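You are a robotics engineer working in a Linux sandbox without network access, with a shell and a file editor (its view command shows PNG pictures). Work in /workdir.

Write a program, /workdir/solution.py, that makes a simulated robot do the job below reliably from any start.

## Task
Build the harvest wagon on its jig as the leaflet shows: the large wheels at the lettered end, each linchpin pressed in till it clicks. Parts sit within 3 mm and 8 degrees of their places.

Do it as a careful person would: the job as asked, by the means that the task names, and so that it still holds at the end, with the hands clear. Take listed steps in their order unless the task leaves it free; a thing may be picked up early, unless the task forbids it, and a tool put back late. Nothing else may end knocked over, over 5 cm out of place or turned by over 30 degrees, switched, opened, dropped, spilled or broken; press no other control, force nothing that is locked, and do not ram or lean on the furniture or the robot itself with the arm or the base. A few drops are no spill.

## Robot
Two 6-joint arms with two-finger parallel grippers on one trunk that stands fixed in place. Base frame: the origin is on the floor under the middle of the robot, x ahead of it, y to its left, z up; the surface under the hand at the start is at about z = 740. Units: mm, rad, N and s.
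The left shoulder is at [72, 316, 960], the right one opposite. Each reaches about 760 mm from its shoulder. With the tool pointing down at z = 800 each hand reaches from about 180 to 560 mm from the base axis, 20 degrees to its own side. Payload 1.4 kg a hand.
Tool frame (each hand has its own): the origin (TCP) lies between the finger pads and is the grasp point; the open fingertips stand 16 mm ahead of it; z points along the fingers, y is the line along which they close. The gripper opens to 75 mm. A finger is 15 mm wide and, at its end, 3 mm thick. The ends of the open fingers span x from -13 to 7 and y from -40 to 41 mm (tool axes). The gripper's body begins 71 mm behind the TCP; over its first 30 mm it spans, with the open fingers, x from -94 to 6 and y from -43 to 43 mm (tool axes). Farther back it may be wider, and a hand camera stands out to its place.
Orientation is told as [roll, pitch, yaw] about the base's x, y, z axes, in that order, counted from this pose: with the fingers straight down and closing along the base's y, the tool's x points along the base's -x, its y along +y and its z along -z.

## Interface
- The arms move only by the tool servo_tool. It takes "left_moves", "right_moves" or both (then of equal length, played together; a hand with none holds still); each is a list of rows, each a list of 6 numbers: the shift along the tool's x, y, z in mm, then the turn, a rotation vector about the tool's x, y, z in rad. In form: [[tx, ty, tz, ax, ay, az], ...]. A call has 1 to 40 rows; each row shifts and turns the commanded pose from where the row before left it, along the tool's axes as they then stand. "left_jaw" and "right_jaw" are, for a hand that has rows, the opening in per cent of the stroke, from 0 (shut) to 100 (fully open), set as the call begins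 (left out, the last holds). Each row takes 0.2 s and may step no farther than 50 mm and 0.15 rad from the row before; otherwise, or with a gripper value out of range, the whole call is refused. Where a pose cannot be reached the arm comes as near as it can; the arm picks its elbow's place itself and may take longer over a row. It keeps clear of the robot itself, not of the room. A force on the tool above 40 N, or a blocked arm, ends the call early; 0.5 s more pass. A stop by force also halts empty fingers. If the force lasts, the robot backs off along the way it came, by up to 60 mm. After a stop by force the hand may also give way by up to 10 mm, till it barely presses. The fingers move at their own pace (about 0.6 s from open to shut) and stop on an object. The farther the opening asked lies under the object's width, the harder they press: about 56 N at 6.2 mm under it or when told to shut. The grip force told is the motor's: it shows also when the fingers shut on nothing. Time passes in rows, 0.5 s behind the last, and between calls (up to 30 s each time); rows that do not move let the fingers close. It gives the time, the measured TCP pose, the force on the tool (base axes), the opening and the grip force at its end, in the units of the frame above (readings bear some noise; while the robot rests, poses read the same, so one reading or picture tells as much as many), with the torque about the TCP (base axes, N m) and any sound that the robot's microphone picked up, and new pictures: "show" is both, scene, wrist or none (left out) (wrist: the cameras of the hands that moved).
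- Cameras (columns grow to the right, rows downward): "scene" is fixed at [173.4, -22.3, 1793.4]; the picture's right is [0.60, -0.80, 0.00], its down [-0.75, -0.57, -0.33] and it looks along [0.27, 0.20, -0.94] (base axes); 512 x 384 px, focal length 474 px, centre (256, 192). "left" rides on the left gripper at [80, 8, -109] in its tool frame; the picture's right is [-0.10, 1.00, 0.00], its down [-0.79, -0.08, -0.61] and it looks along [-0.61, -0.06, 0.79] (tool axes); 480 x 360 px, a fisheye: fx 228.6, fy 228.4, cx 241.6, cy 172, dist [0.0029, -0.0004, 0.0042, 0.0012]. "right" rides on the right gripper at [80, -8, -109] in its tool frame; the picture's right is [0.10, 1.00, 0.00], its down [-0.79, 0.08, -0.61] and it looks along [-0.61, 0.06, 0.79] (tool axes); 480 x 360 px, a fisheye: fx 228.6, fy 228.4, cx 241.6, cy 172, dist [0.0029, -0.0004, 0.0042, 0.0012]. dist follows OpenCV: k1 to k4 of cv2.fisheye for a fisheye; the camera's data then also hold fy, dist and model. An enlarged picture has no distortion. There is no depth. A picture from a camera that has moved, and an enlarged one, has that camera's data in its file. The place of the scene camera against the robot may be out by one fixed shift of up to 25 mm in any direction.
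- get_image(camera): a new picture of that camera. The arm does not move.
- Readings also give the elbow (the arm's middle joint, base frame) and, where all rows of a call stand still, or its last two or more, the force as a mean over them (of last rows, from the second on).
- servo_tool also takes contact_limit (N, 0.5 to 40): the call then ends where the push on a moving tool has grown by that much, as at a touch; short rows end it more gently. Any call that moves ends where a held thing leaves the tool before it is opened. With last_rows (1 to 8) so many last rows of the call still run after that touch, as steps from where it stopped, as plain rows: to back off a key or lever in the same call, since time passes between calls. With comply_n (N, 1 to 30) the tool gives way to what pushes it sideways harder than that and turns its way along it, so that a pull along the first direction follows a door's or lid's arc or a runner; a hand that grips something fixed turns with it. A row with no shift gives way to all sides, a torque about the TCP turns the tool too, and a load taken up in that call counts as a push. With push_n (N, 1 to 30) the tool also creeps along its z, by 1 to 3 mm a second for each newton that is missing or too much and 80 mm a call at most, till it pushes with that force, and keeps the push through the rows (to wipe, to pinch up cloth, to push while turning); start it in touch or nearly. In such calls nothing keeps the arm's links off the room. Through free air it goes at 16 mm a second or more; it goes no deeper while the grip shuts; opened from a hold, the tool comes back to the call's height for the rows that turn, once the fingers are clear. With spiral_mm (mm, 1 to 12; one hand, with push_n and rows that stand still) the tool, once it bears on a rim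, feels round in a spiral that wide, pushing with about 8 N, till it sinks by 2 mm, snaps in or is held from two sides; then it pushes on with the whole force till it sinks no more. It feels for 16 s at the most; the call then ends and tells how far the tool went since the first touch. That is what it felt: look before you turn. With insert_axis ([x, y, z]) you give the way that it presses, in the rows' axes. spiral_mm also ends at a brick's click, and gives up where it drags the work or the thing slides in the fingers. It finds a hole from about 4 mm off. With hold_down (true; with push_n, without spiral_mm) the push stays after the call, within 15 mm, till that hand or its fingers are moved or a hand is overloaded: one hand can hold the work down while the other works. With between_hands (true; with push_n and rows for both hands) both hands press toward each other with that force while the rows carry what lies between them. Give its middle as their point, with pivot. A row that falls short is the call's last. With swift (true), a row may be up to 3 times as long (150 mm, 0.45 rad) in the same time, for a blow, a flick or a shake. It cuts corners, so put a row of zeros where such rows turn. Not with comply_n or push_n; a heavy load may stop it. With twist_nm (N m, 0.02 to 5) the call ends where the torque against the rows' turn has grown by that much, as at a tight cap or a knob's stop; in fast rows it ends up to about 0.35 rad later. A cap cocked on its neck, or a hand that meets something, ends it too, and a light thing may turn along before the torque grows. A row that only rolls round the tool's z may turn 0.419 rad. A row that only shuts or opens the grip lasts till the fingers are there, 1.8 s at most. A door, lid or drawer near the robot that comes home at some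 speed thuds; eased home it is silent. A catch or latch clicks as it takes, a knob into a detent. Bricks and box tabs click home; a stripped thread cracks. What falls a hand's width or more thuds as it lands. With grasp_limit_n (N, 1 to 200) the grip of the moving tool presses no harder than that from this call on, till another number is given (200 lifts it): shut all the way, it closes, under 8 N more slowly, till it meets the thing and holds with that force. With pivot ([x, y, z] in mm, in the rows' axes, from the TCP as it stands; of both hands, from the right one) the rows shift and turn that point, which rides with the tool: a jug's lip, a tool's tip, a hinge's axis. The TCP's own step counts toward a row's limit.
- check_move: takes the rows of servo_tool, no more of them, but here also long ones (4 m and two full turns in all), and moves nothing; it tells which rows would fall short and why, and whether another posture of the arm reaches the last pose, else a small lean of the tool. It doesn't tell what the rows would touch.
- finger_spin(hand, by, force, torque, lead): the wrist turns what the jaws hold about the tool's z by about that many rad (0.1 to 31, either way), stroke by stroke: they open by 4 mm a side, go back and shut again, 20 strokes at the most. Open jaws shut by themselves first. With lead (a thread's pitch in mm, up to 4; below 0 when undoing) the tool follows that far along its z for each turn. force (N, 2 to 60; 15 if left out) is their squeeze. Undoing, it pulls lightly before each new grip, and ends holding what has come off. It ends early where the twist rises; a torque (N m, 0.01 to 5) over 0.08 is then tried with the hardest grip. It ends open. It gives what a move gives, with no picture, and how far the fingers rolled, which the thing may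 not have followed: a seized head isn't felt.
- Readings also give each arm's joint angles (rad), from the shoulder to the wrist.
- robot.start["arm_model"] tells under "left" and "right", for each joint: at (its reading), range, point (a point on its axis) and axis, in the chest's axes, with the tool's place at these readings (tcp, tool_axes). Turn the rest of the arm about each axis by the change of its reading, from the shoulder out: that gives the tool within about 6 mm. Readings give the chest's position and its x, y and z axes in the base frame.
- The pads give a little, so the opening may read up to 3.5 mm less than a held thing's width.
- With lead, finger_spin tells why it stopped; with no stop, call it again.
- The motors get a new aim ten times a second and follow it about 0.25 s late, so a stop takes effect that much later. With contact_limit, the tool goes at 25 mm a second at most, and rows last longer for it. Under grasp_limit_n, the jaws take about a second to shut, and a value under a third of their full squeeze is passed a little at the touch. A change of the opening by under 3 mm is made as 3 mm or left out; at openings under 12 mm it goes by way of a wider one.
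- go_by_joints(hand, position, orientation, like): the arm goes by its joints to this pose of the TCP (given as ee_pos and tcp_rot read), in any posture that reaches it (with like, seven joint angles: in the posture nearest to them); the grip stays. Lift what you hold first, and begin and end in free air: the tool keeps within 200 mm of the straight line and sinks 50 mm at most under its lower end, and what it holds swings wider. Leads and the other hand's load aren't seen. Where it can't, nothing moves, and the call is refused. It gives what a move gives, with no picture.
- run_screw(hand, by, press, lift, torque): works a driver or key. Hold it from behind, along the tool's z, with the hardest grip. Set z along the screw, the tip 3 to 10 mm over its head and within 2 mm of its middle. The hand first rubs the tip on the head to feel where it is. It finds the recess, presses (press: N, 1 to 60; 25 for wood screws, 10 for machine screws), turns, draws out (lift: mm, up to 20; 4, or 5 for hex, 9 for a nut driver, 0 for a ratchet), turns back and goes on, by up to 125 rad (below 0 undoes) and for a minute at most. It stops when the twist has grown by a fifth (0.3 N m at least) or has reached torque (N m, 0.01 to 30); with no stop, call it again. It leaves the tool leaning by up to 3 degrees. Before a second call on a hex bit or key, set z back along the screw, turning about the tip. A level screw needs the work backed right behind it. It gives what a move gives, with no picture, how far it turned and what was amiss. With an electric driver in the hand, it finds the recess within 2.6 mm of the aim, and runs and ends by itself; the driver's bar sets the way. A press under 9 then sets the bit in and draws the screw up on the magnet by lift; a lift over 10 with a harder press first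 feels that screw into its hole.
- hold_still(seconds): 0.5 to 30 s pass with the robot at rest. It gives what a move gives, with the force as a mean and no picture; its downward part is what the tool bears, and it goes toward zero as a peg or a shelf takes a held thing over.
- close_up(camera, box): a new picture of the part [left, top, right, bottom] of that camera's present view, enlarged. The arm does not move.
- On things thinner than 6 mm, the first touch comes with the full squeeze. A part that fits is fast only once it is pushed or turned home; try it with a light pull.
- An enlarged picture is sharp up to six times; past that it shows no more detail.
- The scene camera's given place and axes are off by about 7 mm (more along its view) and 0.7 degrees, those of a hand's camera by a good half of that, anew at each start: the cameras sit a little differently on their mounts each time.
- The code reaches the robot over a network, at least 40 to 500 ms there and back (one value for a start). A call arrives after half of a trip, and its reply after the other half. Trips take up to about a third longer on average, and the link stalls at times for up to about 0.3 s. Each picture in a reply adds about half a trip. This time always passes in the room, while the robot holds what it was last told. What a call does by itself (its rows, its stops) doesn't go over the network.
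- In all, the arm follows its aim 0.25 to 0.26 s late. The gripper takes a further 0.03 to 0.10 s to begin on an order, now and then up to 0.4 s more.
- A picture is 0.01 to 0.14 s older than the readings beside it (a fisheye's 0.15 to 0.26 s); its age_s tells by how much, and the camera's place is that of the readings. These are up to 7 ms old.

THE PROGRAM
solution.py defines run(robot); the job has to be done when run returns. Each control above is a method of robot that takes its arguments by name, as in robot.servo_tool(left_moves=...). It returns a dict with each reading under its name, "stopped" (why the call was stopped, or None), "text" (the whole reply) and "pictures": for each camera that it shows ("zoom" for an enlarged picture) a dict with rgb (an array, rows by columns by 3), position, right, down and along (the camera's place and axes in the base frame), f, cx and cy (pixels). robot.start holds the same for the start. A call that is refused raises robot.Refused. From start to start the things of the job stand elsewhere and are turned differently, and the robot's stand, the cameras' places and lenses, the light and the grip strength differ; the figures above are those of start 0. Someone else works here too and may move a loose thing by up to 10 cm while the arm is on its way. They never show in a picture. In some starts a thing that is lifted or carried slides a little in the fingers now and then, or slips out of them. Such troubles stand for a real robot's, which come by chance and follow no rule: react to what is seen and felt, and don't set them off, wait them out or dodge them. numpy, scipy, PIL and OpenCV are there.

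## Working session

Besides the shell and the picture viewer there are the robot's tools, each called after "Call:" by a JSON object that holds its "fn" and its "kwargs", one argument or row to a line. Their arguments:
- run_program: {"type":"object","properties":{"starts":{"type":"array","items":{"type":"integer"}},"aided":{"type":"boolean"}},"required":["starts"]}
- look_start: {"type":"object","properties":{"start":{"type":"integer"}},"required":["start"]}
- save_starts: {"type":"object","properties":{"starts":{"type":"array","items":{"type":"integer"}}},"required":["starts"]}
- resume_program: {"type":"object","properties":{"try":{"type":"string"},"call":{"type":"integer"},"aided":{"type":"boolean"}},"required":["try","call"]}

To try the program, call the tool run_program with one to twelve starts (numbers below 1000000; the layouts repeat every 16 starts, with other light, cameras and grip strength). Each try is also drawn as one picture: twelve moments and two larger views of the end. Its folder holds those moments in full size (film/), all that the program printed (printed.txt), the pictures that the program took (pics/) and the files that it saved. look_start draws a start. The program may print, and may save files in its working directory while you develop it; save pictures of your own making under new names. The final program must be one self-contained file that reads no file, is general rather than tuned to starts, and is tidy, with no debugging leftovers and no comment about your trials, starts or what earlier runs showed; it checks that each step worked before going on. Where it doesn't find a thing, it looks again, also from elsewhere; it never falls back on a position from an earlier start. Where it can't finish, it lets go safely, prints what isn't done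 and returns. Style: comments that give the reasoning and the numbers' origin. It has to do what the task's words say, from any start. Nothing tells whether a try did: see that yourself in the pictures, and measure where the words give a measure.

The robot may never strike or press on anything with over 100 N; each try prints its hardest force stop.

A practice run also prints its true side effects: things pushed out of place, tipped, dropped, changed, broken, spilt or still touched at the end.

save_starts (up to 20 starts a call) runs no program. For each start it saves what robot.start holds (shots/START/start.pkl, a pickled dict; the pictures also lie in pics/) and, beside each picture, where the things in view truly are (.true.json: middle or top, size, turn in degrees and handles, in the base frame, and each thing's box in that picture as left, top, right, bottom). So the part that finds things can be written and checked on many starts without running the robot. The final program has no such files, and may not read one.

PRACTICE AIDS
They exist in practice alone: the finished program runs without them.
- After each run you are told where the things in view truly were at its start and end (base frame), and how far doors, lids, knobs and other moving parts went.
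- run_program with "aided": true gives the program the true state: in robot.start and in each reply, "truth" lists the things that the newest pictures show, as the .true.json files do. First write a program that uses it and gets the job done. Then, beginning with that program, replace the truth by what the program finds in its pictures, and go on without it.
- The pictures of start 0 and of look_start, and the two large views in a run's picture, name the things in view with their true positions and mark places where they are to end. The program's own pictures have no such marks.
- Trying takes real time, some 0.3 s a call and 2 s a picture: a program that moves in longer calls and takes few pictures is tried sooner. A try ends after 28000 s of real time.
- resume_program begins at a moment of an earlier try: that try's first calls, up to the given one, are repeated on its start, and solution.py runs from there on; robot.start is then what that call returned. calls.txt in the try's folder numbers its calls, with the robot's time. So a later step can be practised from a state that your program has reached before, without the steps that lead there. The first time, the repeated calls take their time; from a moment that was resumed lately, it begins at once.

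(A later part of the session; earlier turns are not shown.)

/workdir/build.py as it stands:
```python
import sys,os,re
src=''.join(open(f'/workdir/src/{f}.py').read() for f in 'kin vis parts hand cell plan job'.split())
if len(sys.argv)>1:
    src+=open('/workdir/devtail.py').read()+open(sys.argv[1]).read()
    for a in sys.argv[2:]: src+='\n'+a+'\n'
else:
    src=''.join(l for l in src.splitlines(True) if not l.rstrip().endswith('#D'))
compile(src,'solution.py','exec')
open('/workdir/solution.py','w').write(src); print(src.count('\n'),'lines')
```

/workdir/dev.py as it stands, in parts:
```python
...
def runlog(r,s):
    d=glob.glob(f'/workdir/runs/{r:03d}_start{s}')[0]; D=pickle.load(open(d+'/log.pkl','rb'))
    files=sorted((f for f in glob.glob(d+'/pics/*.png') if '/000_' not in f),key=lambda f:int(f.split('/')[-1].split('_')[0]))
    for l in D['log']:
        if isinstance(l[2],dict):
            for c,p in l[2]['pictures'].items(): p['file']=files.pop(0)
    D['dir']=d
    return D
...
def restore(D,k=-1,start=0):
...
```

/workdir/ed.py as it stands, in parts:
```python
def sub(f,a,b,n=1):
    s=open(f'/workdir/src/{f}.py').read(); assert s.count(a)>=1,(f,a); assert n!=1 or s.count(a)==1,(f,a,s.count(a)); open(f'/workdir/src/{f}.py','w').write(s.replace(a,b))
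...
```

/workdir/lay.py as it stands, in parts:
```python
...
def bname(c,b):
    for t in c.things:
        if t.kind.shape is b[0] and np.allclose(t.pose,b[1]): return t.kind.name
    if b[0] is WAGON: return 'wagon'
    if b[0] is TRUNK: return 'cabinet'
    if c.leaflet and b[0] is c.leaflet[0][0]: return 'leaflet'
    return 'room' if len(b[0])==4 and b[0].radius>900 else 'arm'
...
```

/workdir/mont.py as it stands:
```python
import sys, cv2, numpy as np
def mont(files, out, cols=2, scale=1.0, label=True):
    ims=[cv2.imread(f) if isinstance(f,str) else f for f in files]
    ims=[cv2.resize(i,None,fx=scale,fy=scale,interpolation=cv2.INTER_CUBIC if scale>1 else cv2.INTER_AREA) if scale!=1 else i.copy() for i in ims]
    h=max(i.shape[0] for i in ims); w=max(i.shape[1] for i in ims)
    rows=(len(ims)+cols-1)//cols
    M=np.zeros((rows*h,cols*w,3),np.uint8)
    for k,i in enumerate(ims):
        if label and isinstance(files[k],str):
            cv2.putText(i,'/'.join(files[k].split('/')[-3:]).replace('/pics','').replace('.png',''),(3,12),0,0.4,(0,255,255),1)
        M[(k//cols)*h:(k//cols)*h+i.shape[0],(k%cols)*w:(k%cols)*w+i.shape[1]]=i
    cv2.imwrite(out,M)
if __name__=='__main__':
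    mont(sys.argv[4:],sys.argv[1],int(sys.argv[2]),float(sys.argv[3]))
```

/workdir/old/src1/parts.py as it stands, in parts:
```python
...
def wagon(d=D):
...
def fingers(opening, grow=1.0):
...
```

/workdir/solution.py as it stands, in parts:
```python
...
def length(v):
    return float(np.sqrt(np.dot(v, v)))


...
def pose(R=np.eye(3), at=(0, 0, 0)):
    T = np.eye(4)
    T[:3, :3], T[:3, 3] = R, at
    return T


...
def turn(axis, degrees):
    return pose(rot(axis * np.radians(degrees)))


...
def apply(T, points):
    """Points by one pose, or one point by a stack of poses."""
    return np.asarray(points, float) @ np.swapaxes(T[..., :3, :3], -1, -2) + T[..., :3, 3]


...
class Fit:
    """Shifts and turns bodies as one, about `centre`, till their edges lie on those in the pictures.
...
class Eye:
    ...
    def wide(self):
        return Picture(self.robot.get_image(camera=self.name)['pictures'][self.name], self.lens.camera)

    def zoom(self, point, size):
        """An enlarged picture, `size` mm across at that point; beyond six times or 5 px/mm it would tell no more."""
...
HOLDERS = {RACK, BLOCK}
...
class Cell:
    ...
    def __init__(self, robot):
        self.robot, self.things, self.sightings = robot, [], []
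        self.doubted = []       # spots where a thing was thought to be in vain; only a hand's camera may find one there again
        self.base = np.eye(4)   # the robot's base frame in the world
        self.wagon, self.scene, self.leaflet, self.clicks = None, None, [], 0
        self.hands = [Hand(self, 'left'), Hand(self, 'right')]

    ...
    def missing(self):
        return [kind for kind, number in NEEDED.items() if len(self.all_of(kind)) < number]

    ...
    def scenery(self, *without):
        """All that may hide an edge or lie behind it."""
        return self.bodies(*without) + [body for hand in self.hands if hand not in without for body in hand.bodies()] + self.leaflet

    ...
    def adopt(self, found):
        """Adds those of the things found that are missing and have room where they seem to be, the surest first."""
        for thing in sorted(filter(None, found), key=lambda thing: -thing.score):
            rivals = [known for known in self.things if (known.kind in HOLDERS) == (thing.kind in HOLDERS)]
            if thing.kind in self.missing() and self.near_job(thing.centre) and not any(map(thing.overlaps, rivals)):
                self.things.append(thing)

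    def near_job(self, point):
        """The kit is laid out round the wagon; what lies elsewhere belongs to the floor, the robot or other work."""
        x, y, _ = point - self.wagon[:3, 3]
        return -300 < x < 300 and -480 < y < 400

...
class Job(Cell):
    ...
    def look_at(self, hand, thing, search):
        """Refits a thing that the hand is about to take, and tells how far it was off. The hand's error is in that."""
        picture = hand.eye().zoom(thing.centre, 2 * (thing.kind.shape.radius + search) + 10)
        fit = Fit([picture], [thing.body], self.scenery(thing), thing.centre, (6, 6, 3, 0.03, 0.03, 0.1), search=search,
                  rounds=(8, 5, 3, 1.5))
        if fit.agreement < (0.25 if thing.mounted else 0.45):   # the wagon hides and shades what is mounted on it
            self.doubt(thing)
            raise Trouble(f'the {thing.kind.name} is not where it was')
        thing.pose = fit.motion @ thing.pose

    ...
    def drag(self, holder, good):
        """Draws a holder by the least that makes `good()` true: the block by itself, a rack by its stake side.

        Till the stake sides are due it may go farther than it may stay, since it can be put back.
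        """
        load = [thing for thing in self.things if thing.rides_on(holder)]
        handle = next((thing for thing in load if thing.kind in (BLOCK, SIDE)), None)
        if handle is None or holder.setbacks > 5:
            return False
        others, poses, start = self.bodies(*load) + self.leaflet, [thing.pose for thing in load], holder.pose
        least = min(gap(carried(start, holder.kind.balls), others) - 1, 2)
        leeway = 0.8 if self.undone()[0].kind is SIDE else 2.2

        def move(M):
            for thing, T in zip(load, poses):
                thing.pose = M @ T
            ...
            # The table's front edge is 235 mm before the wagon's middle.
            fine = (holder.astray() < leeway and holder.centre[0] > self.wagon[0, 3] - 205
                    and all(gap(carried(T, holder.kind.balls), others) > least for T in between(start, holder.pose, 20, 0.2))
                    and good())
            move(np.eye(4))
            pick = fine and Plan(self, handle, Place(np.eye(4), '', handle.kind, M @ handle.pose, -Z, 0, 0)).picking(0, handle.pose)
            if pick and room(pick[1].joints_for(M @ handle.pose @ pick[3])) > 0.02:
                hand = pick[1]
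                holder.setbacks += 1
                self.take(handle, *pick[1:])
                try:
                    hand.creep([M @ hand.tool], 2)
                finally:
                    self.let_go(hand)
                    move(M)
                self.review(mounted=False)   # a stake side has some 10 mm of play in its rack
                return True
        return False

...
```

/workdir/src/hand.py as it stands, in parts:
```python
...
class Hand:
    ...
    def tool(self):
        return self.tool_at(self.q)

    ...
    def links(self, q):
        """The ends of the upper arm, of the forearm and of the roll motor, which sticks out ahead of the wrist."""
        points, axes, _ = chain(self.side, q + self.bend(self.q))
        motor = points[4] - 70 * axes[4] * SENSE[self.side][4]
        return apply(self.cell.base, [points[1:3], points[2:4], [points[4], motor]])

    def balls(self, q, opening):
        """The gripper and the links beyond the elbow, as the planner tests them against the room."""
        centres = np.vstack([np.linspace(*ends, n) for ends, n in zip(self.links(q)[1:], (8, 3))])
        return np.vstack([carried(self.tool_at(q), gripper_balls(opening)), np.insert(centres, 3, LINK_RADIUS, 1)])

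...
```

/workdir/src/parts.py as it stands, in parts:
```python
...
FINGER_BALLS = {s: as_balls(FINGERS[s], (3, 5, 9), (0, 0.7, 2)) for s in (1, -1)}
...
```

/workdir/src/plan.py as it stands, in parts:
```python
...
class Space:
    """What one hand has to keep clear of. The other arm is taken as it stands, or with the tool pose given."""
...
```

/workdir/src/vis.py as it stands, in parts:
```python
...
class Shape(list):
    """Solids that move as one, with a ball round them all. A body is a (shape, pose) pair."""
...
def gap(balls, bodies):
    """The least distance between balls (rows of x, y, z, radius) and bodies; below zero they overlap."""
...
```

```bash
cd /workdir; sed -n 341,700p src/job.py
```

```text
                taker.correct(fit.motion)

    def hand_over(self, giver, G, grasp, tool):
        thing, taker = giver.held, self.other(giver)
        say('hand over', G[:3, 3], 'leans', [np.degrees(np.arccos(-T[2, 2])).round() for T in (G, G @ giver.grip @ tool)], grasp.point, grasp.width)  #D
        self.park(taker)
        self.travel(giver, G)
        giver.shake()
        self.inspect(giver)
        self.travel(taker, backed(thing.pose @ tool), grasp.opening)
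        taker.shake()
        for mm, search in ((STAND_OFF, 12), (22, 4), (8, 2)):
            if mm < STAND_OFF:
                taker.settle(thing.pose @ tool @ shift(-mm * Z))
            self.line_up(giver, taker, search)
        self.close_on(taker, thing, grasp, tool)
        giver.held, taker.haven = None, None
        self.let_go(giver)
        self.park(giver)
        self.inspect(taker)

    def lay_down(self, hand):
        """It may roll or topple there, so it is forgotten and has to be found anew."""
        thing = hand.held
        T = Plan(self, thing, next(place for place in self.undone() if place.kind is thing.kind)).resting(hand)
        self.park(self.other(hand))
        say('lay down', apply(T @ hand.grip, hand.held.kind.shape.centre))  #D
        self.travel(hand, lifted(T))
        hand.creep([shift(-2 * Z) @ T], 3)
        self.forget(thing)
        self.let_go(hand)

    def empty_hands(self):
        for hand in self.hands:
            if hand.held:
                self.lay_down(hand)

    # ---- putting in place

    def steady(self, hand, T):
        """Sets the shut fingertips on the wagon and leaves them bearing on it. This hand comes first and goes last."""
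        spot = apply(T, TIP)
        say('steady', hand.side, apply(inv(self.wagon), spot), 'lean', np.degrees(np.arccos(-T[2, 2])).round())  #D
        self.park(self.other(hand))
        self.travel(hand, lifted(T), 0)
        hand.shake()
        self.look_in(hand, spot, 8)
        hand.settle(shift(9 * Z) @ T, 2.0)
        hand.creep([shift(-2 * Z) @ T], 1.5)
        hand.bearing = q = hand.joints_for(T)
        hand.play(list(np.linspace(hand.aim, q + hand.lead + hand.push(q, -BEARING * Z), 5)[1:]))
        hand.watching = True
        say('   bear', apply(inv(self.wagon) @ hand.tool, TIP), 'force', hand.force)  #D

    def press(self, place, hand, home, force):
        """One stroke of the part toward `home`, and of the other hand on the wagon if it bears there."""
        holder = self.other(hand)
        ways = {hand: hand.stroke(hand.joints_for(home @ inv(hand.grip)), force * place.way)}
        if holder.bearing is not None:
            ways[holder] = holder.stroke(holder.bearing, -max(LEVERAGE * force, BEARING) * Z, -BEARING * Z)
        with contextlib.suppress(Trouble):   # a stop only ends the stroke early; the next look tells how far it got
            self.play(ways)
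        say('   stroke', force, hand.force, self.other(hand).force)  #D
        if not hand.feels(hand.grasp):
            raise Trouble(f'the {place.kind.name} has slipped')

    def insert(self, plan, hand, T):
        place, thing, other = plan.place, plan.thing, self.other(hand)
        home, clicks = T @ hand.grip, self.clicks
        spot = apply(place.short_of(home, place.depth), thing.kind.nose(home, place.way))
        say('insert', place.name, hand.side, 'lean', np.degrees(np.arccos(-T[2, 2])).round(), 'q', hand.joints_for(T))  #D

        def tool(short):
            return place.short_of(home, short) @ inv(hand.grip)

        if place.counter:
            self.steady(other, plan.at_place[hand][0])
        self.park(other)
        self.travel(hand, place.lane(T)[-1])
        hand.shake()
        self.look_in(hand, spot, 8)
        if place.wheel:
            self.check_wheel(hand, place.wheel)
        drift = np.zeros(3)   # the way in which the part has strayed in the misses so far
        for n, trial in enumerate(TRIALS):
            hand.settle(tool(place.depth + 6))
            hand.haven = hand.tool
            if n == 1 and not other.watching:
                self.watch(other, thing)
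            self.look_in(hand, spot, 2)
            place.miss(thing, home)  #D
            aim = trial * unit(place.across(spot - hand.eye().lens.camera[:3, 3]))
            hand.creep([shift(aim - drift) @ tool(place.depth + mm) for mm in (3, -9)], 0.6)
            place.miss(thing, home)  #D
            self.look_in(hand, spot, 3)
            off, short = place.miss(thing, home)
            drift += (off - aim) / 4
            if short < place.depth - 0.8 and length(off) < 2.5 + abs(trial) / 2:
                hand.correct(shift(-off))   # the hole now tells where the part is
                self.press(place, hand, home, 4)
                self.look_in(hand, spot, 3)
                off, short = place.miss(thing, home)
                if self.clicks > clicks or (short < place.depth - 3.5 and length(off) < 4):
                    return self.press_home(place, hand, home, clicks)
            say('   NOT IN')  #D
            hand.glide(place.short_of(hand.tool, place.depth + 7 - short), step=4)
        raise Trouble(f'the {place.name} does not go in')

    def press_home(self, place, hand, home, clicks):
        """Ever firmer strokes: on a pin till it clicks, on another part till it is seen to be home.

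        From here on the part is let go whatever happens, since pulling it out would lift the wagon off its jig.
        """
        thing = place.thing = hand.held
        thing.mounted, short = True, place.miss(thing, home)[1]
        for force in (18, 24, FIRMEST, FIRMEST) if place.counter else (8, 8):
            if not (self.clicks > clicks if place.counter else short < 1):
                self.press(place, hand, home, force)
                self.look_in(hand, place.pose[:3, 3], 3)
                short = place.miss(thing, home)[1]
        # A pin that is down after the firmest strokes is home, even if its click went unheard.
        place.done = self.clicks > clicks or short < place.slack
        self.park(self.other(hand))
        self.let_go(hand, 8 if place.kind in (LARGE, SMALL) else 0)   # a finger that rubs on a wheel draws it back
        self.look_at(hand, thing, 8)
        thing.pose = place.short_of(home, 0 if place.done else short)
        if place.counter:
            self.park(hand)
            self.other(hand).relax()
            self.other(hand).glide(lifted(self.other(hand).tool))
        if not place.done:
            raise Trouble(f'the {place.name} is not home')

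    def press_again(self, place):
        """Takes hold of a part that is set in but not home."""
        self.empty_hands()
        thing, plan = place.thing, Plan(self, place.thing, place)
        options = [(*plan.placing(hand, grasp.tool, grasp.opening, 2.5), hand, grasp)
                   for hand in self.hands for grasp in place.kind.grasps]
        _, T, hand, grasp = min(options, key=lambda option: option[0] + option[3].cost)
        if T is None:
            raise Trouble(f'the {place.name} cannot be reached')
        if place.counter:
            self.steady(self.other(hand), plan.at_place[hand][0])
        self.take(thing, hand, grasp, inv(thing.pose) @ shift((thing.pose - place.pose)[:3, 3]) @ T, grasp.opening)
        self.look_in(hand, place.pose[:3, 3], 3)
        if place.wheel:
            self.check_wheel(hand, place.wheel)
        self.press_home(place, hand, T @ hand.grip, self.clicks)

    def best_pick(self, plans, numbers=range(PASSES + 1)):
        """The plan and the pick that need the fewest handovers; among those, the nearest part and the easiest way."""
        for passes in numbers:
            options = [(plan, pick) for plan in plans if (pick := plan.picking(passes, plan.thing.pose))]
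            if options:
                return min(options, key=lambda o: o[1][0] + length(o[0].thing.centre - o[0].place.pose[:3, 3]) / 100)

    def choose(self, place):
        """Failing a way home, a part is taken anyhow, to be laid down where it can be taken better."""
        plans = [Plan(self, thing, place) for thing in self.all_of(place.kind) if not thing.mounted]
        best = self.best_pick(plans)
        if not best and plans and self.make_way(plans[0].thing, place):
            return self.choose(place)
        best = best or self.best_pick([plan for plan in plans if plan.feasible], [None])
        if best:
            return best
        if any(self.make_room(plan.thing) for plan in plans):
            return self.choose(place)
        for plan in plans:
            self.doubt(plan.thing)
        raise Trouble(f'no {place.kind.name} can be found and reached')

    def fit_part(self, place):
        """Brings one part to its place, taking up the work wherever an earlier attempt left it."""
        for hand in self.hands:
            hand.untrim()
        if place.wheel:
            self.fit_part(place.wheel)
        hand = next((hand for hand in self.hands if hand.held), None)
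        if self.missing() and not (hand or place.thing in self.things):
            self.search([place.kind])
        for thing in self.all_of(place.kind):   # one that was lost sight of may turn up in its place
            if not (hand or thing.mounted) and place.holds(thing):
                thing.mounted, place.thing, place.done = True, thing, False
        if place.thing in self.things:
            return place.done or self.press_again(place)
        if hand:
            plan = Plan(self, hand.held, place)
            hand.held.setbacks += 1
            if hand.held.setbacks > 2:   # it may not lie in the fingers as it seems to
                self.lay_down(hand)
                raise Trouble(f'the {place.kind.name} has to be taken anew')
        else:
            if place.kind is SIDE:
                self.put_back()
            self.clear_lane(place)
            plan, (_, hand, *grip) = self.choose(place)
            self.take(plan.thing, hand, *grip)
            hand.glide(hand.haven)
        self.inspect(hand)
        for passes in range(PASSES, -1, -1):
            hand = next(hand for hand in self.hands if hand.held)
            hand.untrim()
            T = plan.placing(hand, inv(hand.grip), hand.grasp.release, 1)[1]
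            if T is not None:
                return self.insert(plan, hand, T)
            meetings = (plan.meeting(hand, hand.grasp, hand.grip, n + 1, margin) for margin in (3, 1.5) for n in range(passes))
            meeting = next(filter(None, meetings), None)
            if not meeting:
                break
            self.hand_over(hand, *meeting)
        self.lay_down(hand)
        raise Trouble(f'the {place.kind.name} has to be taken anew')

    # ---- the whole job

    def draw_back(self, hand):
        """Goes straight back to the hand's haven. What is caught fast is let go, and has to be found anew."""
        haven, hand.haven = hand.haven, None
        hand.failed.append(haven)
        hand.relax()
        if hand.held:
            with contextlib.suppress(Trouble):
                hand.glide(haven, step=5)
            if length(hand.tool[:3, 3] - haven[:3, 3]) > 12:
                self.forget(hand.held)
                hand.relax()
                self.let_go(hand)
        else:
            hand.jaws(max(hand.opening + 5, 12.5))
            hand.glide(haven, step=5)

    def recover(self):
        """After trouble: finds out what the hands still hold, takes them back and looks what has changed."""
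        for hand in sorted(self.hands, key=lambda hand: hand.bearing is not None):
            if hand.bearing is not None:
                with contextlib.suppress(Trouble):
                    self.park(self.other(hand))
            if hand.held and hand.held.mounted:
                hand.held, hand.haven = None, backed(hand.tool)
            elif hand.held and not hand.feels(hand.grasp):
                self.forget(hand.held)
                hand.held = None
            if hand.haven is not None:
                self.draw_back(hand)
        for hand in self.hands:
            if self.missing():
                self.survey(hand.eye(), hand.eye().wide())
        self.review(mounted=False)

    def persist(self, name, step, *arguments):
        for attempt in range(ATTEMPTS):
            try:
                if attempt and self.scene:
                    self.recover()
                return step(*arguments)
            except Trouble as trouble:
                print(f'{name}: {trouble}')
                say('TROUBLE', name, trouble)  #D
                snap(self, 'trouble')  #D
        raise Trouble(f'gave up on the {name}')

    def review(self, mounted=True):
        """Looks the mounted or the loose things over from above, and forgets what is in plain view and yet not there.

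        A loose thing that has been pushed a little is followed, with all that stands in it.
        """
        self.stand_clear(self.scene)
        overview = self.scene.zoom(apply(self.wagon, 50 * Z), 280)
        self.sight_wagon([overview], (3, 3, 3, 0.002, 0.002, 0.005), 3)
        for thing in sorted(self.things, key=lambda thing: thing.kind not in HOLDERS):
            if thing.mounted != mounted or thing not in self.things or any(thing is hand.held for hand in self.hands):
                continue
            search = 25 if thing.kind in HOLDERS else 4
            picture = overview if mounted else self.scene.zoom(thing.centre, 2 * (thing.kind.shape.radius + search) + 30)
            fit = Fit([picture], [thing.body], self.scenery(thing), thing.centre, (search, search, 1, 0.01, 0.01, 0.1),
                      search=search, rounds=(8, 5, 3, 1.5))
            say('review', thing.kind.name, round(fit.agreement, 2), round(fit.score, 2), fit.count, fit.expected, twist_of(fit.motion, thing.centre))  #D
            if fit.expected > 20 and fit.agreement < (0.25 if mounted else 0.4):
                self.forget(thing)
            elif fit.count > 20 and fit.agreement > 0.6 and not mounted:
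                for rider in [known for known in self.things if known.rides_on(thing)]:
                    rider.pose = fit.motion @ rider.pose

    def build(self):
        self.persist('first look', self.look_round)
        self.steps = places(self.wagon)
        for hand in self.hands:
            self.persist('calibration', self.measure, hand)
        self.persist('search', self.search, NEEDED)
        snap(self, 'prep')  #D
        for _ in range(2):   # the second round makes good what the review found amiss
            for place in self.undone():
                say('=====', place.name)  #D
                self.persist(place.name, self.fit_part, place)
                snap(self, self.steps.index(place))  #D
            self.persist('review', self.review)

    def undone(self):
        return [place for place in self.steps if not (place.done and place.thing in self.things)]

    def stand_down(self):
        """Lays down what is still held and takes the hands clear."""
        self.recover()
        self.empty_hands()
        self.stand_clear(self.scene)


def run(robot):
    job = Job(robot)
    try:
        job.build()
    except Trouble as trouble:
        print(trouble)
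        if job.scene:
            with contextlib.suppress(Trouble):
                job.persist('way back', job.stand_down)
    undone = [place.name for place in job.undone()] if job.steps else ['everything']
    print('Not done: ' + ', '.join(undone) if undone else 'The wagon is built.')
```

```bash
cd /workdir; cat t56.py; cat lg.sh; cat dev.py | head -60; grep -n "TROUBLE\|pick linchpin" runs/043_start167/dev.txt
```

```text
from lay import *
D=runlog(42,160); ks=[i for i,(t,S) in enumerate(D['snaps']) if t=='trouble']
for k in ks[1:]:
    c=restore(D,k,160); h=c.hands[1]; sp=Space(h); B=h.balls(h.q,26); nf=2*len(FINGER_BALLS[1])
    print('q',h.q,'tool',h.tool[:3,3],'z',h.tool[:3,2],'x',h.tool[:3,0],'force',h.force, 'base',c.base[:3,3],'cam',(h.tool@h.mount)[:3,3]); print(h.links(h.q))
    for b in sp.bodies+sp.other:
        for nm,part in (('finger',B[:nf]),('palm',B[nf:-11]),('link',B[-11:])):
            g=gap(part,[b])
            if g<30: print('  ',nm,bname(c,b),round(g,1),[round(gap(part,[(Shape([s]),b[1])])) for s in b[0]][:5])
for call in range(373,380): print(call,D['log'][call-1][2].get('right_ft_force'),D['log'][call-1][2].get('right_wrist_torque'))
# lg.sh RUN START FROM-PATTERN [exclude]
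sed -n "/$3/,\$p" runs/$(printf %03d $1)_start$2/dev.txt | grep -v "^  File\|^    \|^$\|Traceback${4:+\\|$4}" | sed 's/  */ /g; s/\[ /[/g; s/ \]/]/g' | cut -c1-170
import pickle,glob,sys,time,json,os
from mont import mont
for f in os.environ.get('MODS','kin vis parts hand cell plan job').split():
    if os.path.exists(f'/workdir/src/{f}.py'): exec(compile(open(f'/workdir/src/{f}.py').read(),f'/workdir/src/{f}.py','exec'))
np.set_printoptions(precision=2,suppress=True,linewidth=170)
def rundir(n): return glob.glob(f'/workdir/runs/{n:03d}_*')[0]
def load(n):
    d=rundir(n); L=pickle.load(open(d+'/log.pkl','rb'))
    return L
def shot(n): return pickle.load(open(f'/workdir/shots/{n}/start.pkl','rb'))
def draw(pic,bodies,others=(),k=1,im=None):
    if im is None: im=cv2.resize(pic.colour.astype(np.uint8)[:,:,::-1],None,fx=k,fy=k,interpolation=cv2.INTER_CUBIC).copy()
    l=Outline(pic,bodies[0],list(others),4.5/k)
    if len(l.points):
        l.match(l.pixels,2); r=np.abs(((l.found-l.pixels)*l.normal).sum(1))
        for (u,v),g in zip(l.pixels,(r<1.2)&(l.sure>.25)): cv2.circle(im,(int(((u+.5)*k-.5)*16),int(((v+.5)*k-.5)*16)),12,(255,80,0) if g else (255,0,255),-1,cv2.LINE_AA,4)
    return im
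def runlog(r,s):
    d=glob.glob(f'/workdir/runs/{r:03d}_start{s}')[0]; D=pickle.load(open(d+'/log.pkl','rb'))
    files=sorted((f for f in glob.glob(d+'/pics/*.png') if '/000_' not in f),key=lambda f:int(f.split('/')[-1].split('_')[0]))
    for l in D['log']:
        if isinstance(l[2],dict):
            for c,p in l[2]['pictures'].items(): p['file']=files.pop(0)
    D['dir']=d
    return D
def getpic(D,call,camera=None):
    p=dict(list(D['log'][call-1][2]['pictures'].values())[0]); p['rgb']=cv2.imread(p['file'])[:,:,::-1]
    return Picture(p,camera)
class FakeRobot:
    Refused=RuntimeError
    def __init__(s,n): s.start=shot(n%16)
def restore(D,k=-1,start=0):
    S=D['snaps'][k][1] if isinstance(k,int) else [s for t,s in D['snaps'] if t==k][0]
    c=Job(FakeRobot(start)); c.wagon,c.base=S['wagon'],S['base']; c.scene=Eye(c.robot,'scene',S['scene'])
    c.leaflet=[(Shape([Solid(p)]),np.eye(4)) for p in S['leaflet']]; K={k.name:k for k in NEEDED}
    for name,P,m in S['things']: t=Thing(K[name],P); t.mounted=m; c.things.append(t)
    for h,d in zip(c.hands,S['hands']):
        for a in ('errors','seat','trim','q','aim','lead','opening','grip'): setattr(h,a,d[a])
        if d['held'] is not None:
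            h.held=c.things[d['held']]; G=h.held.kind.grasps
            h.grasp=G[d['grasp']] if 'grasp' in d else min(G,key=lambda g:min(np.abs(A@g.tool-inv(h.grip)).sum() for A in h.held.kind.alike))
            h.point=apply(inv(h.grip)@inv(h.grasp.tool),h.grasp.point); h.nominal=inv(h.grip)
    return c
def say(*a): print(*a)
DEV={}
86:[110 240s] pick linchpin [326.41 235.6  756.95] left lean 0.0 [ 0.  0. 11.] 11
141:[167 377s] pick linchpin [297.29 211.6  745.47] left lean 21.0 [-0. -0. -9.] 3.2
271:[293 707s] pick linchpin [306.48 390.75 745.52] left lean 17.0 [0.  0.  7.5] 11
358:[389 963s] pick linchpin [254.8  397.94 745.45] left lean 15.0 [0.  0.  7.5] 11
360:[393 980s] TROUBLE front right linchpin the linchpin is not where it was
368:[413 994s] pick linchpin [283.13 491.82 745.65] left lean 15.0 [0.  0.  7.5] 11
379:[425 1041s] TROUBLE front right linchpin the fingers missed the linchpin
387:[439 1051s] pick linchpin [283.97 489.64 745.31] left lean 15.0 [0.  0.  7.5] 11
398:[450 1095s] TROUBLE front right linchpin the fingers missed the linchpin
406:[472 1105s] pick linchpin [286.57 484.5  745.46] left lean 15.0 [0.  0.  7.5] 11
```

```bash
cd /workdir; sed -n 366,420p runs/043_start167/dev.txt | sed 's/  */ /g; s/\[ /[/g; s/ \]/]/g' | cut -c1-150 | grep -v "^ File\|Traceback" ; python3 - <<'E'
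from lay import *
D=runlog(43,167); ks=[i for i,(t,S) in enumerate(D['snaps']) if t=='trouble']
for k in ks[1:]:
    c=restore(D,k,167); h=c.hands[0]; sp=Space(h); B=h.balls(h.q,26); nf=2*len(FINGER_BALLS[1])
    print('q',h.q,'tool',h.tool[:3,3],'z',h.tool[:3,2],'x',h.tool[:3,0],'force',h.force,'cam',(h.tool@h.mount)[:3,3], 'wagon', c.wagon[:3,3]); print(h.links(h.q))
    for b in sp.bodies+sp.other:
        for nm,part in (('finger',B[:nf]),('palm',B[nf:-11]),('link',B[-11:])):
            g=gap(part,[b])
            if g<30: print('  ',nm,bname(c,b),round(g,1),[round(gap(part,[(Shape([s]),b[1])])) for s in b[0]][:5])
for call in range(417,426): 
    r=D['log'][call-1]
    print(call,r[0],r[2].get('left_ee_pos'),r[2].get('left_ft_force'),r[2].get('left_wrist_torque'), r[2].get('left_opening'))
E
```

```text
[409 994s] review pumpkin 0.89 0.66 128 147 [-0.06 -0.02 0.13 0. 0. 0.01]
[410 994s] review linchpin 0.89 0.71 59 70 [3.38 -0.57 0. -0. -0. -0.]
[413 994s] pick linchpin [283.13 491.82 745.65] left lean 15.0 [0. 0. 7.5] 11
[417 1016s] fit PIN look_at pics [417] agree 0.88 n 70/84 move [-2.24 -0.17 0.44] [-0.02 0.17 -1.2] sd [0.34 0.16 1.69]
[418 1022s] settle [-0.24 -2.15 0.34] lead [-0.4 1.7 -4.4 6.1 -0.5 -3.5]
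[419 1026s] settle [0.04 -1.82 0.34] lead [-0.6 2.8 -5.9 6.3 2.1 -3.7]
[420 1026s] fit PIN look_at pics [420] agree 0.91 n 75/86 move [-0.21 0.09 0.25] [0. 0.07 0.45] sd [0.45 0.21 1.55]
[421 1030s] settle [1.33 0.23 3.88] lead [-0.3 6.6 -5.1 3.4 3.8 -3.9]
[422 1033s] settle [1.02 -0.72 4.23] lead [-0.1 9.3 -2.8 -2.2 6.8 -2.7]
[423 1036s] settle [1.41 -0.1 9.41] lead [0. 16.6 0.3 -12.5 9.5 -0.5]
[424 1039s] settle [1.63 -0.51 9.11] lead [0.1 24.3 2.5 -21.8 12.9 1.7]
[424 1039s] at [1.22 -1.22 -9.1 0.01 -0. 0.01]
[425 1041s] opening 0.0 11
[425 1041s] TROUBLE front right linchpin the fingers missed the linchpin
[430 1051s] fit WAGON sight_wagon pics [430] agree 0.93 n 354/420 move [-0.54 0.34 0.31] [0.01 0. 0.01] sd [0.32 0.12 1.29]
[431 1051s] review rack 0.88 0.57 311 342 [0.07 0.02 -0.04 -0. 0. -0.]
[432 1051s] review pin block 0.74 0.37 176 239 [-0.06 -0.02 0.15 0. 0. 0.]
[433 1051s] review rack 0.32 0.16 103 322 [-0.1 -0.12 -0.02 -0. 0. 0.]
[434 1051s] review stake side 0.75 0.45 225 541 [-0.22 0.43 0. 0. -0. 0.]
[435 1051s] review pumpkin 0.92 0.67 129 144 [-0.05 0.02 0.12 0. 0. -0.]
[436 1051s] review linchpin 0.86 0.69 56 69 [3.29 -2.09 -0.03 -0. -0. -0.]
[439 1051s] pick linchpin [283.97 489.64 745.31] left lean 15.0 [0. 0. 7.5] 11
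[442 1070s] fit PIN look_at pics [442] agree 0.88 n 71/86 move [-2.8 0.75 0.04] [-0.03 0.14 -0.81] sd [0.38 0.18 1.8]
[443 1076s] settle [-0.95 -0.36 -2.55] lead [-0.6 8. -5.1 1.3 5.3 -3.2]
[444 1081s] settle [-0.54 -0.11 -1.25] lead [-0.4 6.5 -5. 1.6 5. -3.7]
[445 1081s] fit PIN look_at pics [445] agree 0.88 n 69/83 move [0.1 0.03 0.41] [-0.09 0.01 -0.23] sd [0.5 0.2 1.66]
[446 1084s] settle [2.07 1.4 3.99] lead [-0.2 10.5 -3.7 -0.3 5.6 -3.5]
[447 1087s] settle [2.3 0.78 3.88] lead [-0. 15.2 -3.4 -1.3 7.4 -3.3]
[448 1090s] settle [2.28 1.22 9.41] lead [0.9 22.3 0.9 -11.2 10.2 -1.5]
[449 1093s] settle [3. 0.83 8.89] lead [1.2 29.9 4.2 -19.3 13.6 1.1]
[449 1093s] at [-0.6 -0.66 -9.38 0.01 -0.01 0.01]
[450 1095s] opening 0.0 11
[450 1095s] TROUBLE front right linchpin the fingers missed the linchpin
[455 1105s] fit WAGON sight_wagon pics [455] agree 0.93 n 355/420 move [-0.54 0.34 0.31] [0.01 0. 0.01] sd [0.32 0.12 1.29]
[456 1105s] review rack 0.88 0.56 299 342 [0.05 0.04 0.05 -0. 0. -0.]
[457 1105s] review pin block 0.74 0.37 176 239 [-0. -0.01 0.15 0. 0. 0.]
[458 1105s] review rack 0.33 0.16 106 326 [-0.1 -0.1 -0.01 -0. 0. 0.]
[459 1105s] review stake side 0.74 0.45 221 541 [-0.1 -0.43 0.01 0. -0. -0.]
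[460 1105s] review pumpkin 0.93 0.68 128 141 [-0.02 0.02 0.1 0. 0. 0.]
[461 1105s] review linchpin 0.1 0.07 6 69 [3.38 -1.87 -0.02 0. -0. -0.]
[472 1105s] pick linchpin [286.57 484.5 745.46] left lean 15.0 [0. 0. 7.5] 11
[475 1131s] fit PIN look_at pics [475] agree 0.92 n 76/85 move [-1.2 0.47 0.06] [0.02 -0.03 -0.64] sd [1.19 0.16 1.87]
[476 1136s] settle [-2.28 -0.64 -4.64] lead [-0. 10.9 -5.1 2.2 5.1 -3.3]
[477 1141s] settle [-2.25 -0.96 -3.13] lead [0.5 8. -6.7 4. 3.8 -4.1]
[478 1141s] fit PIN look_at pics [478] agree 0.79 n 63/82 move [-0.67 -0.53 0.47] [0.05 -0.15 0.25] sd [1.27 0.16 1.71]
[479 1144s] settle [-0.68 0.07 -0.19] lead [0.7 8.8 -8.1 5.3 3. -4.6]
[480 1147s] settle [-0.32 -0.03 1.83] lead [0.2 10.2 -7.2 2.2 1.4 -6.]
[481 1150s] settle [-0.29 0.06 1.92] lead [0.2 12. -6.7 -0.3 0.7 -7.5]
[481 1150s] at [0.22 -0.32 -1.91 -0. 0. -0.]
[482 1152s] opening 9.5 11
[484 1154s] fit PIN check_grip pics [484] agree 0.89 n 43/50 move [0.34 0.23 0.06] [-0.39 0.73 -0.29] sd [0.98 0.16 1.34]
[484 1154s] grip [1.09 0.02 12.93] [-0. 0.87 0.06]
[484 1154s] hand over [362.93 0. 887.07] leans [np.float64(45.0), np.float64(22.0)] [-0. -0. -9.] 3.2
[487 1168s] fit PIN check_grip pics [487] agree 0.91 n 45/51 move [0.03 -0.01 -0.07] [0.07 -0.18 0.14] sd [0.51 0.5 1.52]
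[487 1168s] grip [1.07 0.01 13.] [-0. 1.11 0.01]
q [-0.64  0.77  1.75  0.87  1.59 -0.17] tool [293.03 496.69 766.51] z [-0.22 -0.13 -0.97] x [-0.84 -0.47  0.26] force [-0.6 -0.4 -0.1] cam [247.01 479.29 892.95] wagon [482.64 236.17 740.  ]
[[[  82.07  324.45  961.03]
  [ 227.98  435.33 1151.07]]

 [[ 227.98  435.33 1151.07]
  [ 381.5   550.83  987.62]]

 [[ 366.6   539.34  916.05]
  [ 420.63  580.12  898.25]]]
   finger rack 15.8 [16]
   finger stake side 8.1 [21, 8, 30, 30]
   palm stake side 13.0 [30, 13, 19, 30]
   finger linchpin 6.5 [7, 12]
   finger room 12.0 [12, 30, 30, 30]
q [-0.62  0.77  1.75  0.87  1.58 -0.2 ] tool [296.67 492.88 766.14] z [-0.22 -0.13 -0.97] x [-0.86 -0.44  0.25] force [-0.6 -0.4 -0.1] cam [248.99 478.61 892.35] wagon [482.64 236.17 740.  ]
[[[  82.27  324.19  961.03]
  [ 230.15  432.78 1150.86]]

 [[ 230.15  432.78 1150.86]
  [ 385.54  545.75  987.41]]

 [[ 370.49  534.53  915.83]
  [ 425.19  574.43  898.08]]]
   finger rack 14.1 [14]
   finger stake side 7.8 [21, 8, 26, 30]
   palm stake side 13.6 [30, 14, 12, 30]
   finger linchpin 4.8 [5, 9]
   finger room 11.4 [11, 30, 30, 30]
417 close_up None None None None
418 servo_tool [292.9, 485.6, 770.9] [-1.8, -0.3, 0.4] [-0.03, 0.02, 0.02] 26.5
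419 servo_tool [293.2, 485.9, 770.9] [-1.4, 0.3, 0.7] [0.03, -0.01, 0.0] 26.5
420 close_up None None None None
421 servo_tool [290.8, 486.3, 765.2] [-4.0, -3.2, 1.7] [0.0, -0.11, 0.0] 26.5
422 servo_tool [290.5, 485.4, 765.5] [0.5, 0.2, 3.1] [0.02, -0.26, 0.01] 26.5
423 servo_tool [290.9, 486.0, 764.7] [0.4, 0.3, 6.6] [0.06, -0.51, -0.01] 26.5
424 servo_tool [291.1, 485.6, 764.4] [-1.2, 0.1, 7.5] [0.14, -0.75, -0.02] 26.5
425 servo_tool [292.0, 485.5, 764.3] [-0.1, 0.1, 6.4] [-0.11, 0.01, -0.08] 0.0
```

```bash
cd /workdir; cat ov.py; python3 ov.py 43 167 3 1.0 417 420 433 434 436 445
```

```text
"""ov.py RUN START cols scale calls... : pictures with the fits' marks"""
import sys,glob,pickle,cv2,numpy as np
from mont import mont
d=glob.glob(f'runs/{int(sys.argv[1]):03d}_start{sys.argv[2]}')[0]; D=pickle.load(open(d+'/log.pkl','rb'))
files=sorted((f for f in glob.glob(d+'/pics/*.png') if '/000_' not in f),key=lambda f:int(f.split('/')[-1].split('_')[0]))
FILES={}
for i,l in enumerate(D['log']):
    if isinstance(l[2],dict):
        for c in l[2]['pictures']: FILES.setdefault(i+1,[]).append(files.pop(0))
FILES[0]=[d+'/pics/000_scene.png']
cols,k=int(sys.argv[3]),float(sys.argv[4]); ims=[]
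for a in sys.argv[5:]:
    plain=a.endswith('p'); a=a.rstrip('p')
    for n in range(int(a.split('-')[0]),int(a.split('-')[-1])+1):
        for f in FILES.get(n,[]):
            im=cv2.resize(cv2.imread(f),None,fx=k,fy=k,interpolation=cv2.INTER_CUBIC if k>=1 else cv2.INTER_AREA)
            for call,name,who,ag,P,F,N,S in ([] if plain else D['marks'] or []):
                if call==n and (who!='best_of' or ag>.55):
                    r=np.abs(((F-P)*N).sum(1))
                    for (u,v),g in zip(P,(r<1.2)&(S>.25)): cv2.circle(im,(int(((u+.5)*k-.5)*16),int(((v+.5)*k-.5)*16)),12,(255,120,0) if g else (255,0,255),-1,cv2.LINE_AA,4)
            cv2.putText(im,str(n),(3,14),0,0.5,(0,255,255),1); ims.append(im)
mont(ims,'v/a.png',cols,1); print(len(ims))
6
```

View /workdir/v/a.png

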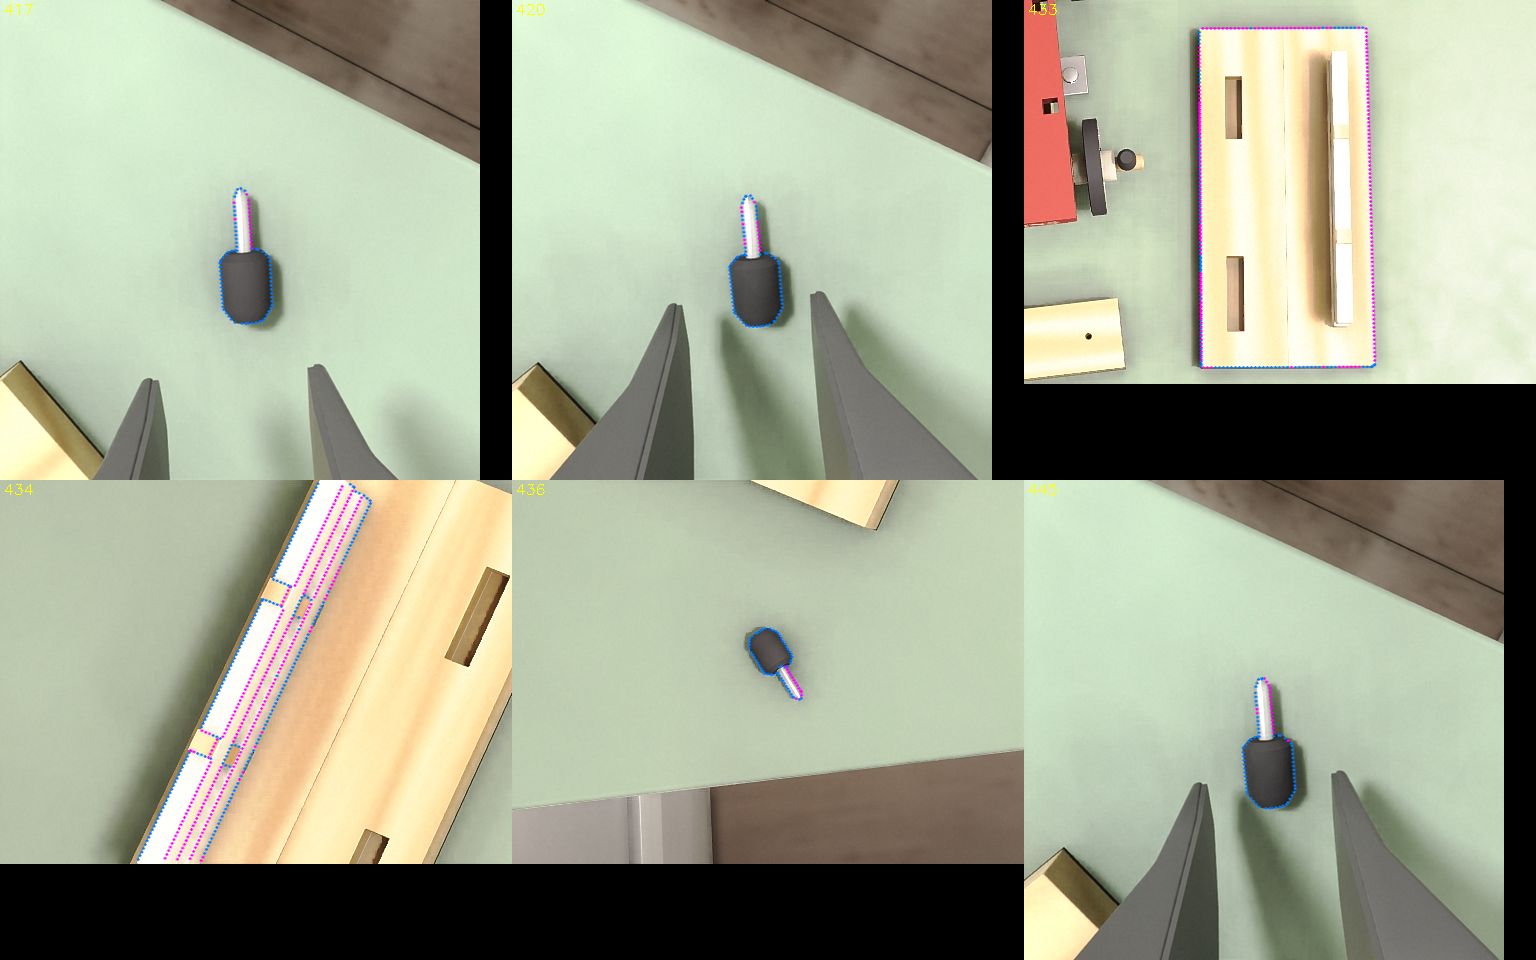

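```bash
cd /workdir; cat ed.py; python3 - <<'E'
from ed import *
sub('job','''        overview = self.scene.zoom(apply(self.wagon, 50 * Z), 280)
''','''        wide, overview = self.scene.wide(), self.scene.zoom(apply(self.wagon, 50 * Z), 280)
''')
sub('job','''            search = 25 if thing.kind in HOLDERS else 4
            picture = overview if mounted else self.scene.zoom(thing.centre, 2 * (thing.kind.shape.radius + search) + 30)
            fit = Fit([picture], [thing.body], self.scenery(thing), thing.centre, (search, search, 1, 0.01, 0.01, 0.1),
                      search=search, rounds=(8, 5, 3, 1.5))
''','''            # An enlargement may be so bright that pale wood hardly shows, so holders get a second chance.
            search, pictures = (25, [wide]) if thing.kind in HOLDERS else (4, [])
            size = 2 * (thing.kind.shape.radius + search) + 30
            pictures.append(overview if mounted else self.scene.zoom(thing.centre, size))
            fits = [Fit([picture], [thing.body], self.scenery(thing), thing.centre, (search, search, 1, 0.01, 0.01, 0.1),
                        search=search) for picture in pictures]
            fit = max(fits, key=lambda fit: fit.agreement)
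''')
sub('cell','''            if thing.kind in self.missing() and self.near_job(thing.centre) and not any(map(thing.overlaps, rivals)):
                self.things.append(thing)
''','''            if thing.kind in self.missing() and self.near_job(thing.centre) and not any(map(thing.overlaps, rivals)):
                self.things.append(thing)
                for former in self.drawn:   # a holder that is found anew still belongs where it was drawn from
                    if former.kind is thing.kind and length(former.centre - thing.centre) < 120:
                        thing.found = former.found @ turn(Z, 180 * (former.pose[:3, 0] @ thing.pose[:3, 0] < 0))
''')
sub('cell','''        self.doubted = []       # spots where a thing was thought to be in vain; only a hand's camera may find one there again
''','''        self.doubted = []       # spots where a thing was sought in vain; only a hand's camera may find one there again
        self.drawn = []         # the holders that the robot has moved
''')
sub('job','''        if handle is None or holder.setbacks > 5:''','''        if handle is None or holder not in load or holder.setbacks > 5:''')
sub('job','''                holder.setbacks += 1
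''','''                holder.setbacks += 1
                self.drawn.append(holder)
''')
sub('job','''"""Refits a thing that the hand is about to take, and tells how far it was off. The hand's error is in that."""''',
 '''"""Refits a thing near the fingers. The hand's own error goes into its pose, and so cancels in taking it."""''')
E
grep -n "rounds=" src/*.py | cut -c1-150; python3 build.py; awk '{ if (length($0)>120) print FNR": "$0 }' solution.py
```

```text
def sub(f,a,b,n=1):
    s=open(f'/workdir/src/{f}.py').read(); assert s.count(a)>=1,(f,a); assert n!=1 or s.count(a)==1,(f,a,s.count(a)); open(f'/workdir/src/{f}.py','w').write(s.replace(a,b))
def cut(f,start,end,new):
    s=open(f'/workdir/src/{f}.py').read(); a=s.index(start); b=s.index(end,a) if end else len(s); open(f'/workdir/src/{f}.py','w').write(s[:a]+new+s[b:])
src/cell.py:167:                  rounds=(8, 6, 4, 3, 1.5) if search > 10 else (4, 2.5, 1.5))
src/cell.py:222:                      rounds=(6, 4, 3, 1.5))
src/hand.py:138:                  search=8, rounds=(8, 5, 3, 2))
src/job.py:151:                  rounds=(8, 5, 3, 1.5))
src/job.py:161:                  (2, 0.4, 2, 0.02, 0.1, 0.02), hand.tool[:3, :3], search=4, rounds=(8, 5, 3, 1.5))
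src/job.py:183:                  rounds=(8, 5, 3, 1.5))
src/job.py:212:                  (0.5, 5, 0.5, 0.02, 0.02, 0.02), self.wagon[:3, :3], search=8, rounds=(8, 5, 3, 1.5))
src/job.py:331:        fit = Fit([picture], [thing.body], self.scenery(thing), thing.centre, spread, search=search, rounds=(8, 5, 3, 1.5))
src/job.py:340:                      thing.centre, spread, search=search, rounds=(8, 5, 3, 1.5))
src/vis.py:257:    def __init__(self, pictures, bodies, others, centre, spread, axes=np.eye(3), search=0.0, rounds=(5, 3, 1.5)):
2217 lines
565:     grasps += [Grasp((R - 5) * X, turn(X, 90) @ from_above(90 + a), 8.8, 1 + abs(a) / 60, (0, 11)) for a in range(-60, 61, 15)]
592:     grasps = [Grasp((20 + abs(roll) / 10) * Z, from_above(a, roll), 52.5, abs(a) / 90 + abs(roll) / 20, (0, 8 + abs(roll) / 10))
615:              [Grasp((x, 0, 10), from_above(a), 40, abs(a) / 90 + abs(x) / 50) for x in range(-60, 61, 20) for a in (-30, 0, 30)], 2)
690:         """At the start and after a stop the robot commands the pose that it measured then, which is known roughly only."""
864:         """Goes through these poses, `step` mm a row, shaking lightly all the way so that chamfers can guide the part."""
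899: TRUNK = Shape([box((-70, 171), (-425, 425), (797, 861)), box((-70, 80), (-100, 100), (0, 800)), box((-70, 40), (-60, 60), (860, 1800))]
960:         patches = [labels == i for i, cells in enumerate(stats[:, cv2.CC_STAT_AREA]) if i and least < cells * self.CELL ** 2 < most]
1002:             moves = {f'{side}_moves': [own[i] if i < len(own) else [0] * 6 for i in batch] for side, own in rows.items()}
1034:         return self.bodies(*without) + [body for hand in self.hands if hand not in without for body in hand.bodies()] + self.leaflet
1115:         """A pumpkin rests at any tilt and its outline hardly tells at which. So it is turned till its stem lies on brown."""
1121:             seen = cast([(PUMPKIN.shape, T)] + others, eye, np.array([unit(point - eye) for point in stem]))[1] == MATERIAL['stem']
1180:         blobs = [blob for blob in view.blobs(mask, radius ** 2 / 5, 8 * radius ** 2) if self.near_job(np.r_[blob.mean(0), 0])]
1192:             thing = self.best_of(kind, guesses, [picture], 4 + radius / 5, least={PIN: SURE_OF_PIN, PUMPKIN: SURE / 2}.get(kind, SURE))
1203:         blob = max(view.blobs(view.white & (x > 155) & (x < 420) & (np.abs(y) < 330), 5000, np.inf), key=len, default=None)
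1227:         cost += (np.linalg.norm(T[..., :3, 3] - P[:3, 3], axis=-1) < 80) & ((T[..., :3, :3] * P[:3, :3]).sum((-1, -2)) > 2.9)
1268:     return pose(rot(-0.2 * Y) @ DOWN, (280, np.clip(y + 370, 300, 520) if hand.side == 'left' else min(y - 420, -300), 1010))
1427:         # For each hand that may do the placing: the other's pose meanwhile, what that costs, and the room that it leaves.
1428:         self.at_place = {hand: self.steadying(hand) if place.counter else (None, 0, self.spaces[hand]) for hand in cell.hands}
1433:         self.onward = [{hand: self.own + [self.placing(hand, grasp.tool, grasp.release, 2.5)[0] for grasp in self.grasps]
1437:             self.onward.append({hand: self.own + (apart + self.onward[-1][cell.other(hand)]).min(1) for hand in cell.hands})
1495:             if (opening and in_sight(T @ shift(-15 * Z) @ hand.mount, apply(at, self.near(i, grasp)), space.bodies, -1) > 0.5
1497:                 # Friction lets a hand stray by 3 mm as it comes in, so it opens 4 mm a side wider if that leaves 3 to spare.
1510:         spots = [spot for spot in spots if gap(np.r_[spot + 30 * Z, self.kind.shape.radius][None], self.cell.bodies(self.thing)) > 12]
1517:         free = (poses[i] for i in cheapest(cost, 4000) if space.allows([poses[i], backed(poses[i])], hand.grasp.release, 1.5))
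1556:             cost = strain(giver, poses)[:, None] + strain(taker, poses[:, None] @ relative) + self.onward[passes - 1][taker][g]
1559:                     if self.can_meet(giver, poses[k], grasp.release, grip, poses[k] @ relative[n], self.grasps[g[n]].opening, margin):
1575:             if not (space.allows([backed(P), aside(hand, backed(P))], width, TIGHT + 2) and space.allows([P, backed(P)], width)):
1578:         return min(space.clearance(giver.joints_for(G), release), gap(carried(G @ grip, self.kind.balls), space.bodies)) > MARGIN
1595:         steps += wheels + [Place(wagon, f'{end} {side} linchpin', PIN, shift((x, s * PIN_HOLE, z + AXLE_RADIUS)), -Z, 13, 0.7,
1668:                 hand.glide(shift(max(980 - T[2, 3], 0) * Z) @ T, shift((250, y, 1010)) @ turn(Z, -np.sign(y) * inward) @ pose(DOWN),
1757:         fit = Fit(pictures, [(WAGON, self.wagon)], self.scenery(WAGON), spot, (4, 4, 4, 0.02, 0.02, 0.02), search=search,
1848:                     and all(gap(carried(T, holder.kind.balls), others) > least for T in between(start, holder.pose, 20, 0.2))
1851:             pick = fine and Plan(self, handle, Place(np.eye(4), '', handle.kind, M @ handle.pose, -Z, 0, 0)).picking(0, handle.pose)
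1893:         return any(thing.gap_to(holder) < 12 and not thing.rides_on(holder) and self.drag(holder, lambda: thing.gap_to(holder) > 17)
1900:         fit = Fit([picture], [thing.body], self.scenery(thing), thing.centre, spread, search=search, rounds=(8, 5, 3, 1.5))
1908:             fit = Fit([giver.eye().zoom(apply(taker.tool, PINCH * Z), 60)], bodies[:2], self.scenery(taker) + bodies[2:],
2108:             meetings = (plan.meeting(hand, hand.grasp, hand.grip, n + 1, margin) for margin in (3, 1.5) for n in range(passes))
2177:             fits = [Fit([picture], [thing.body], self.scenery(thing), thing.centre, (search, search, 1, 0.01, 0.01, 0.1),
```

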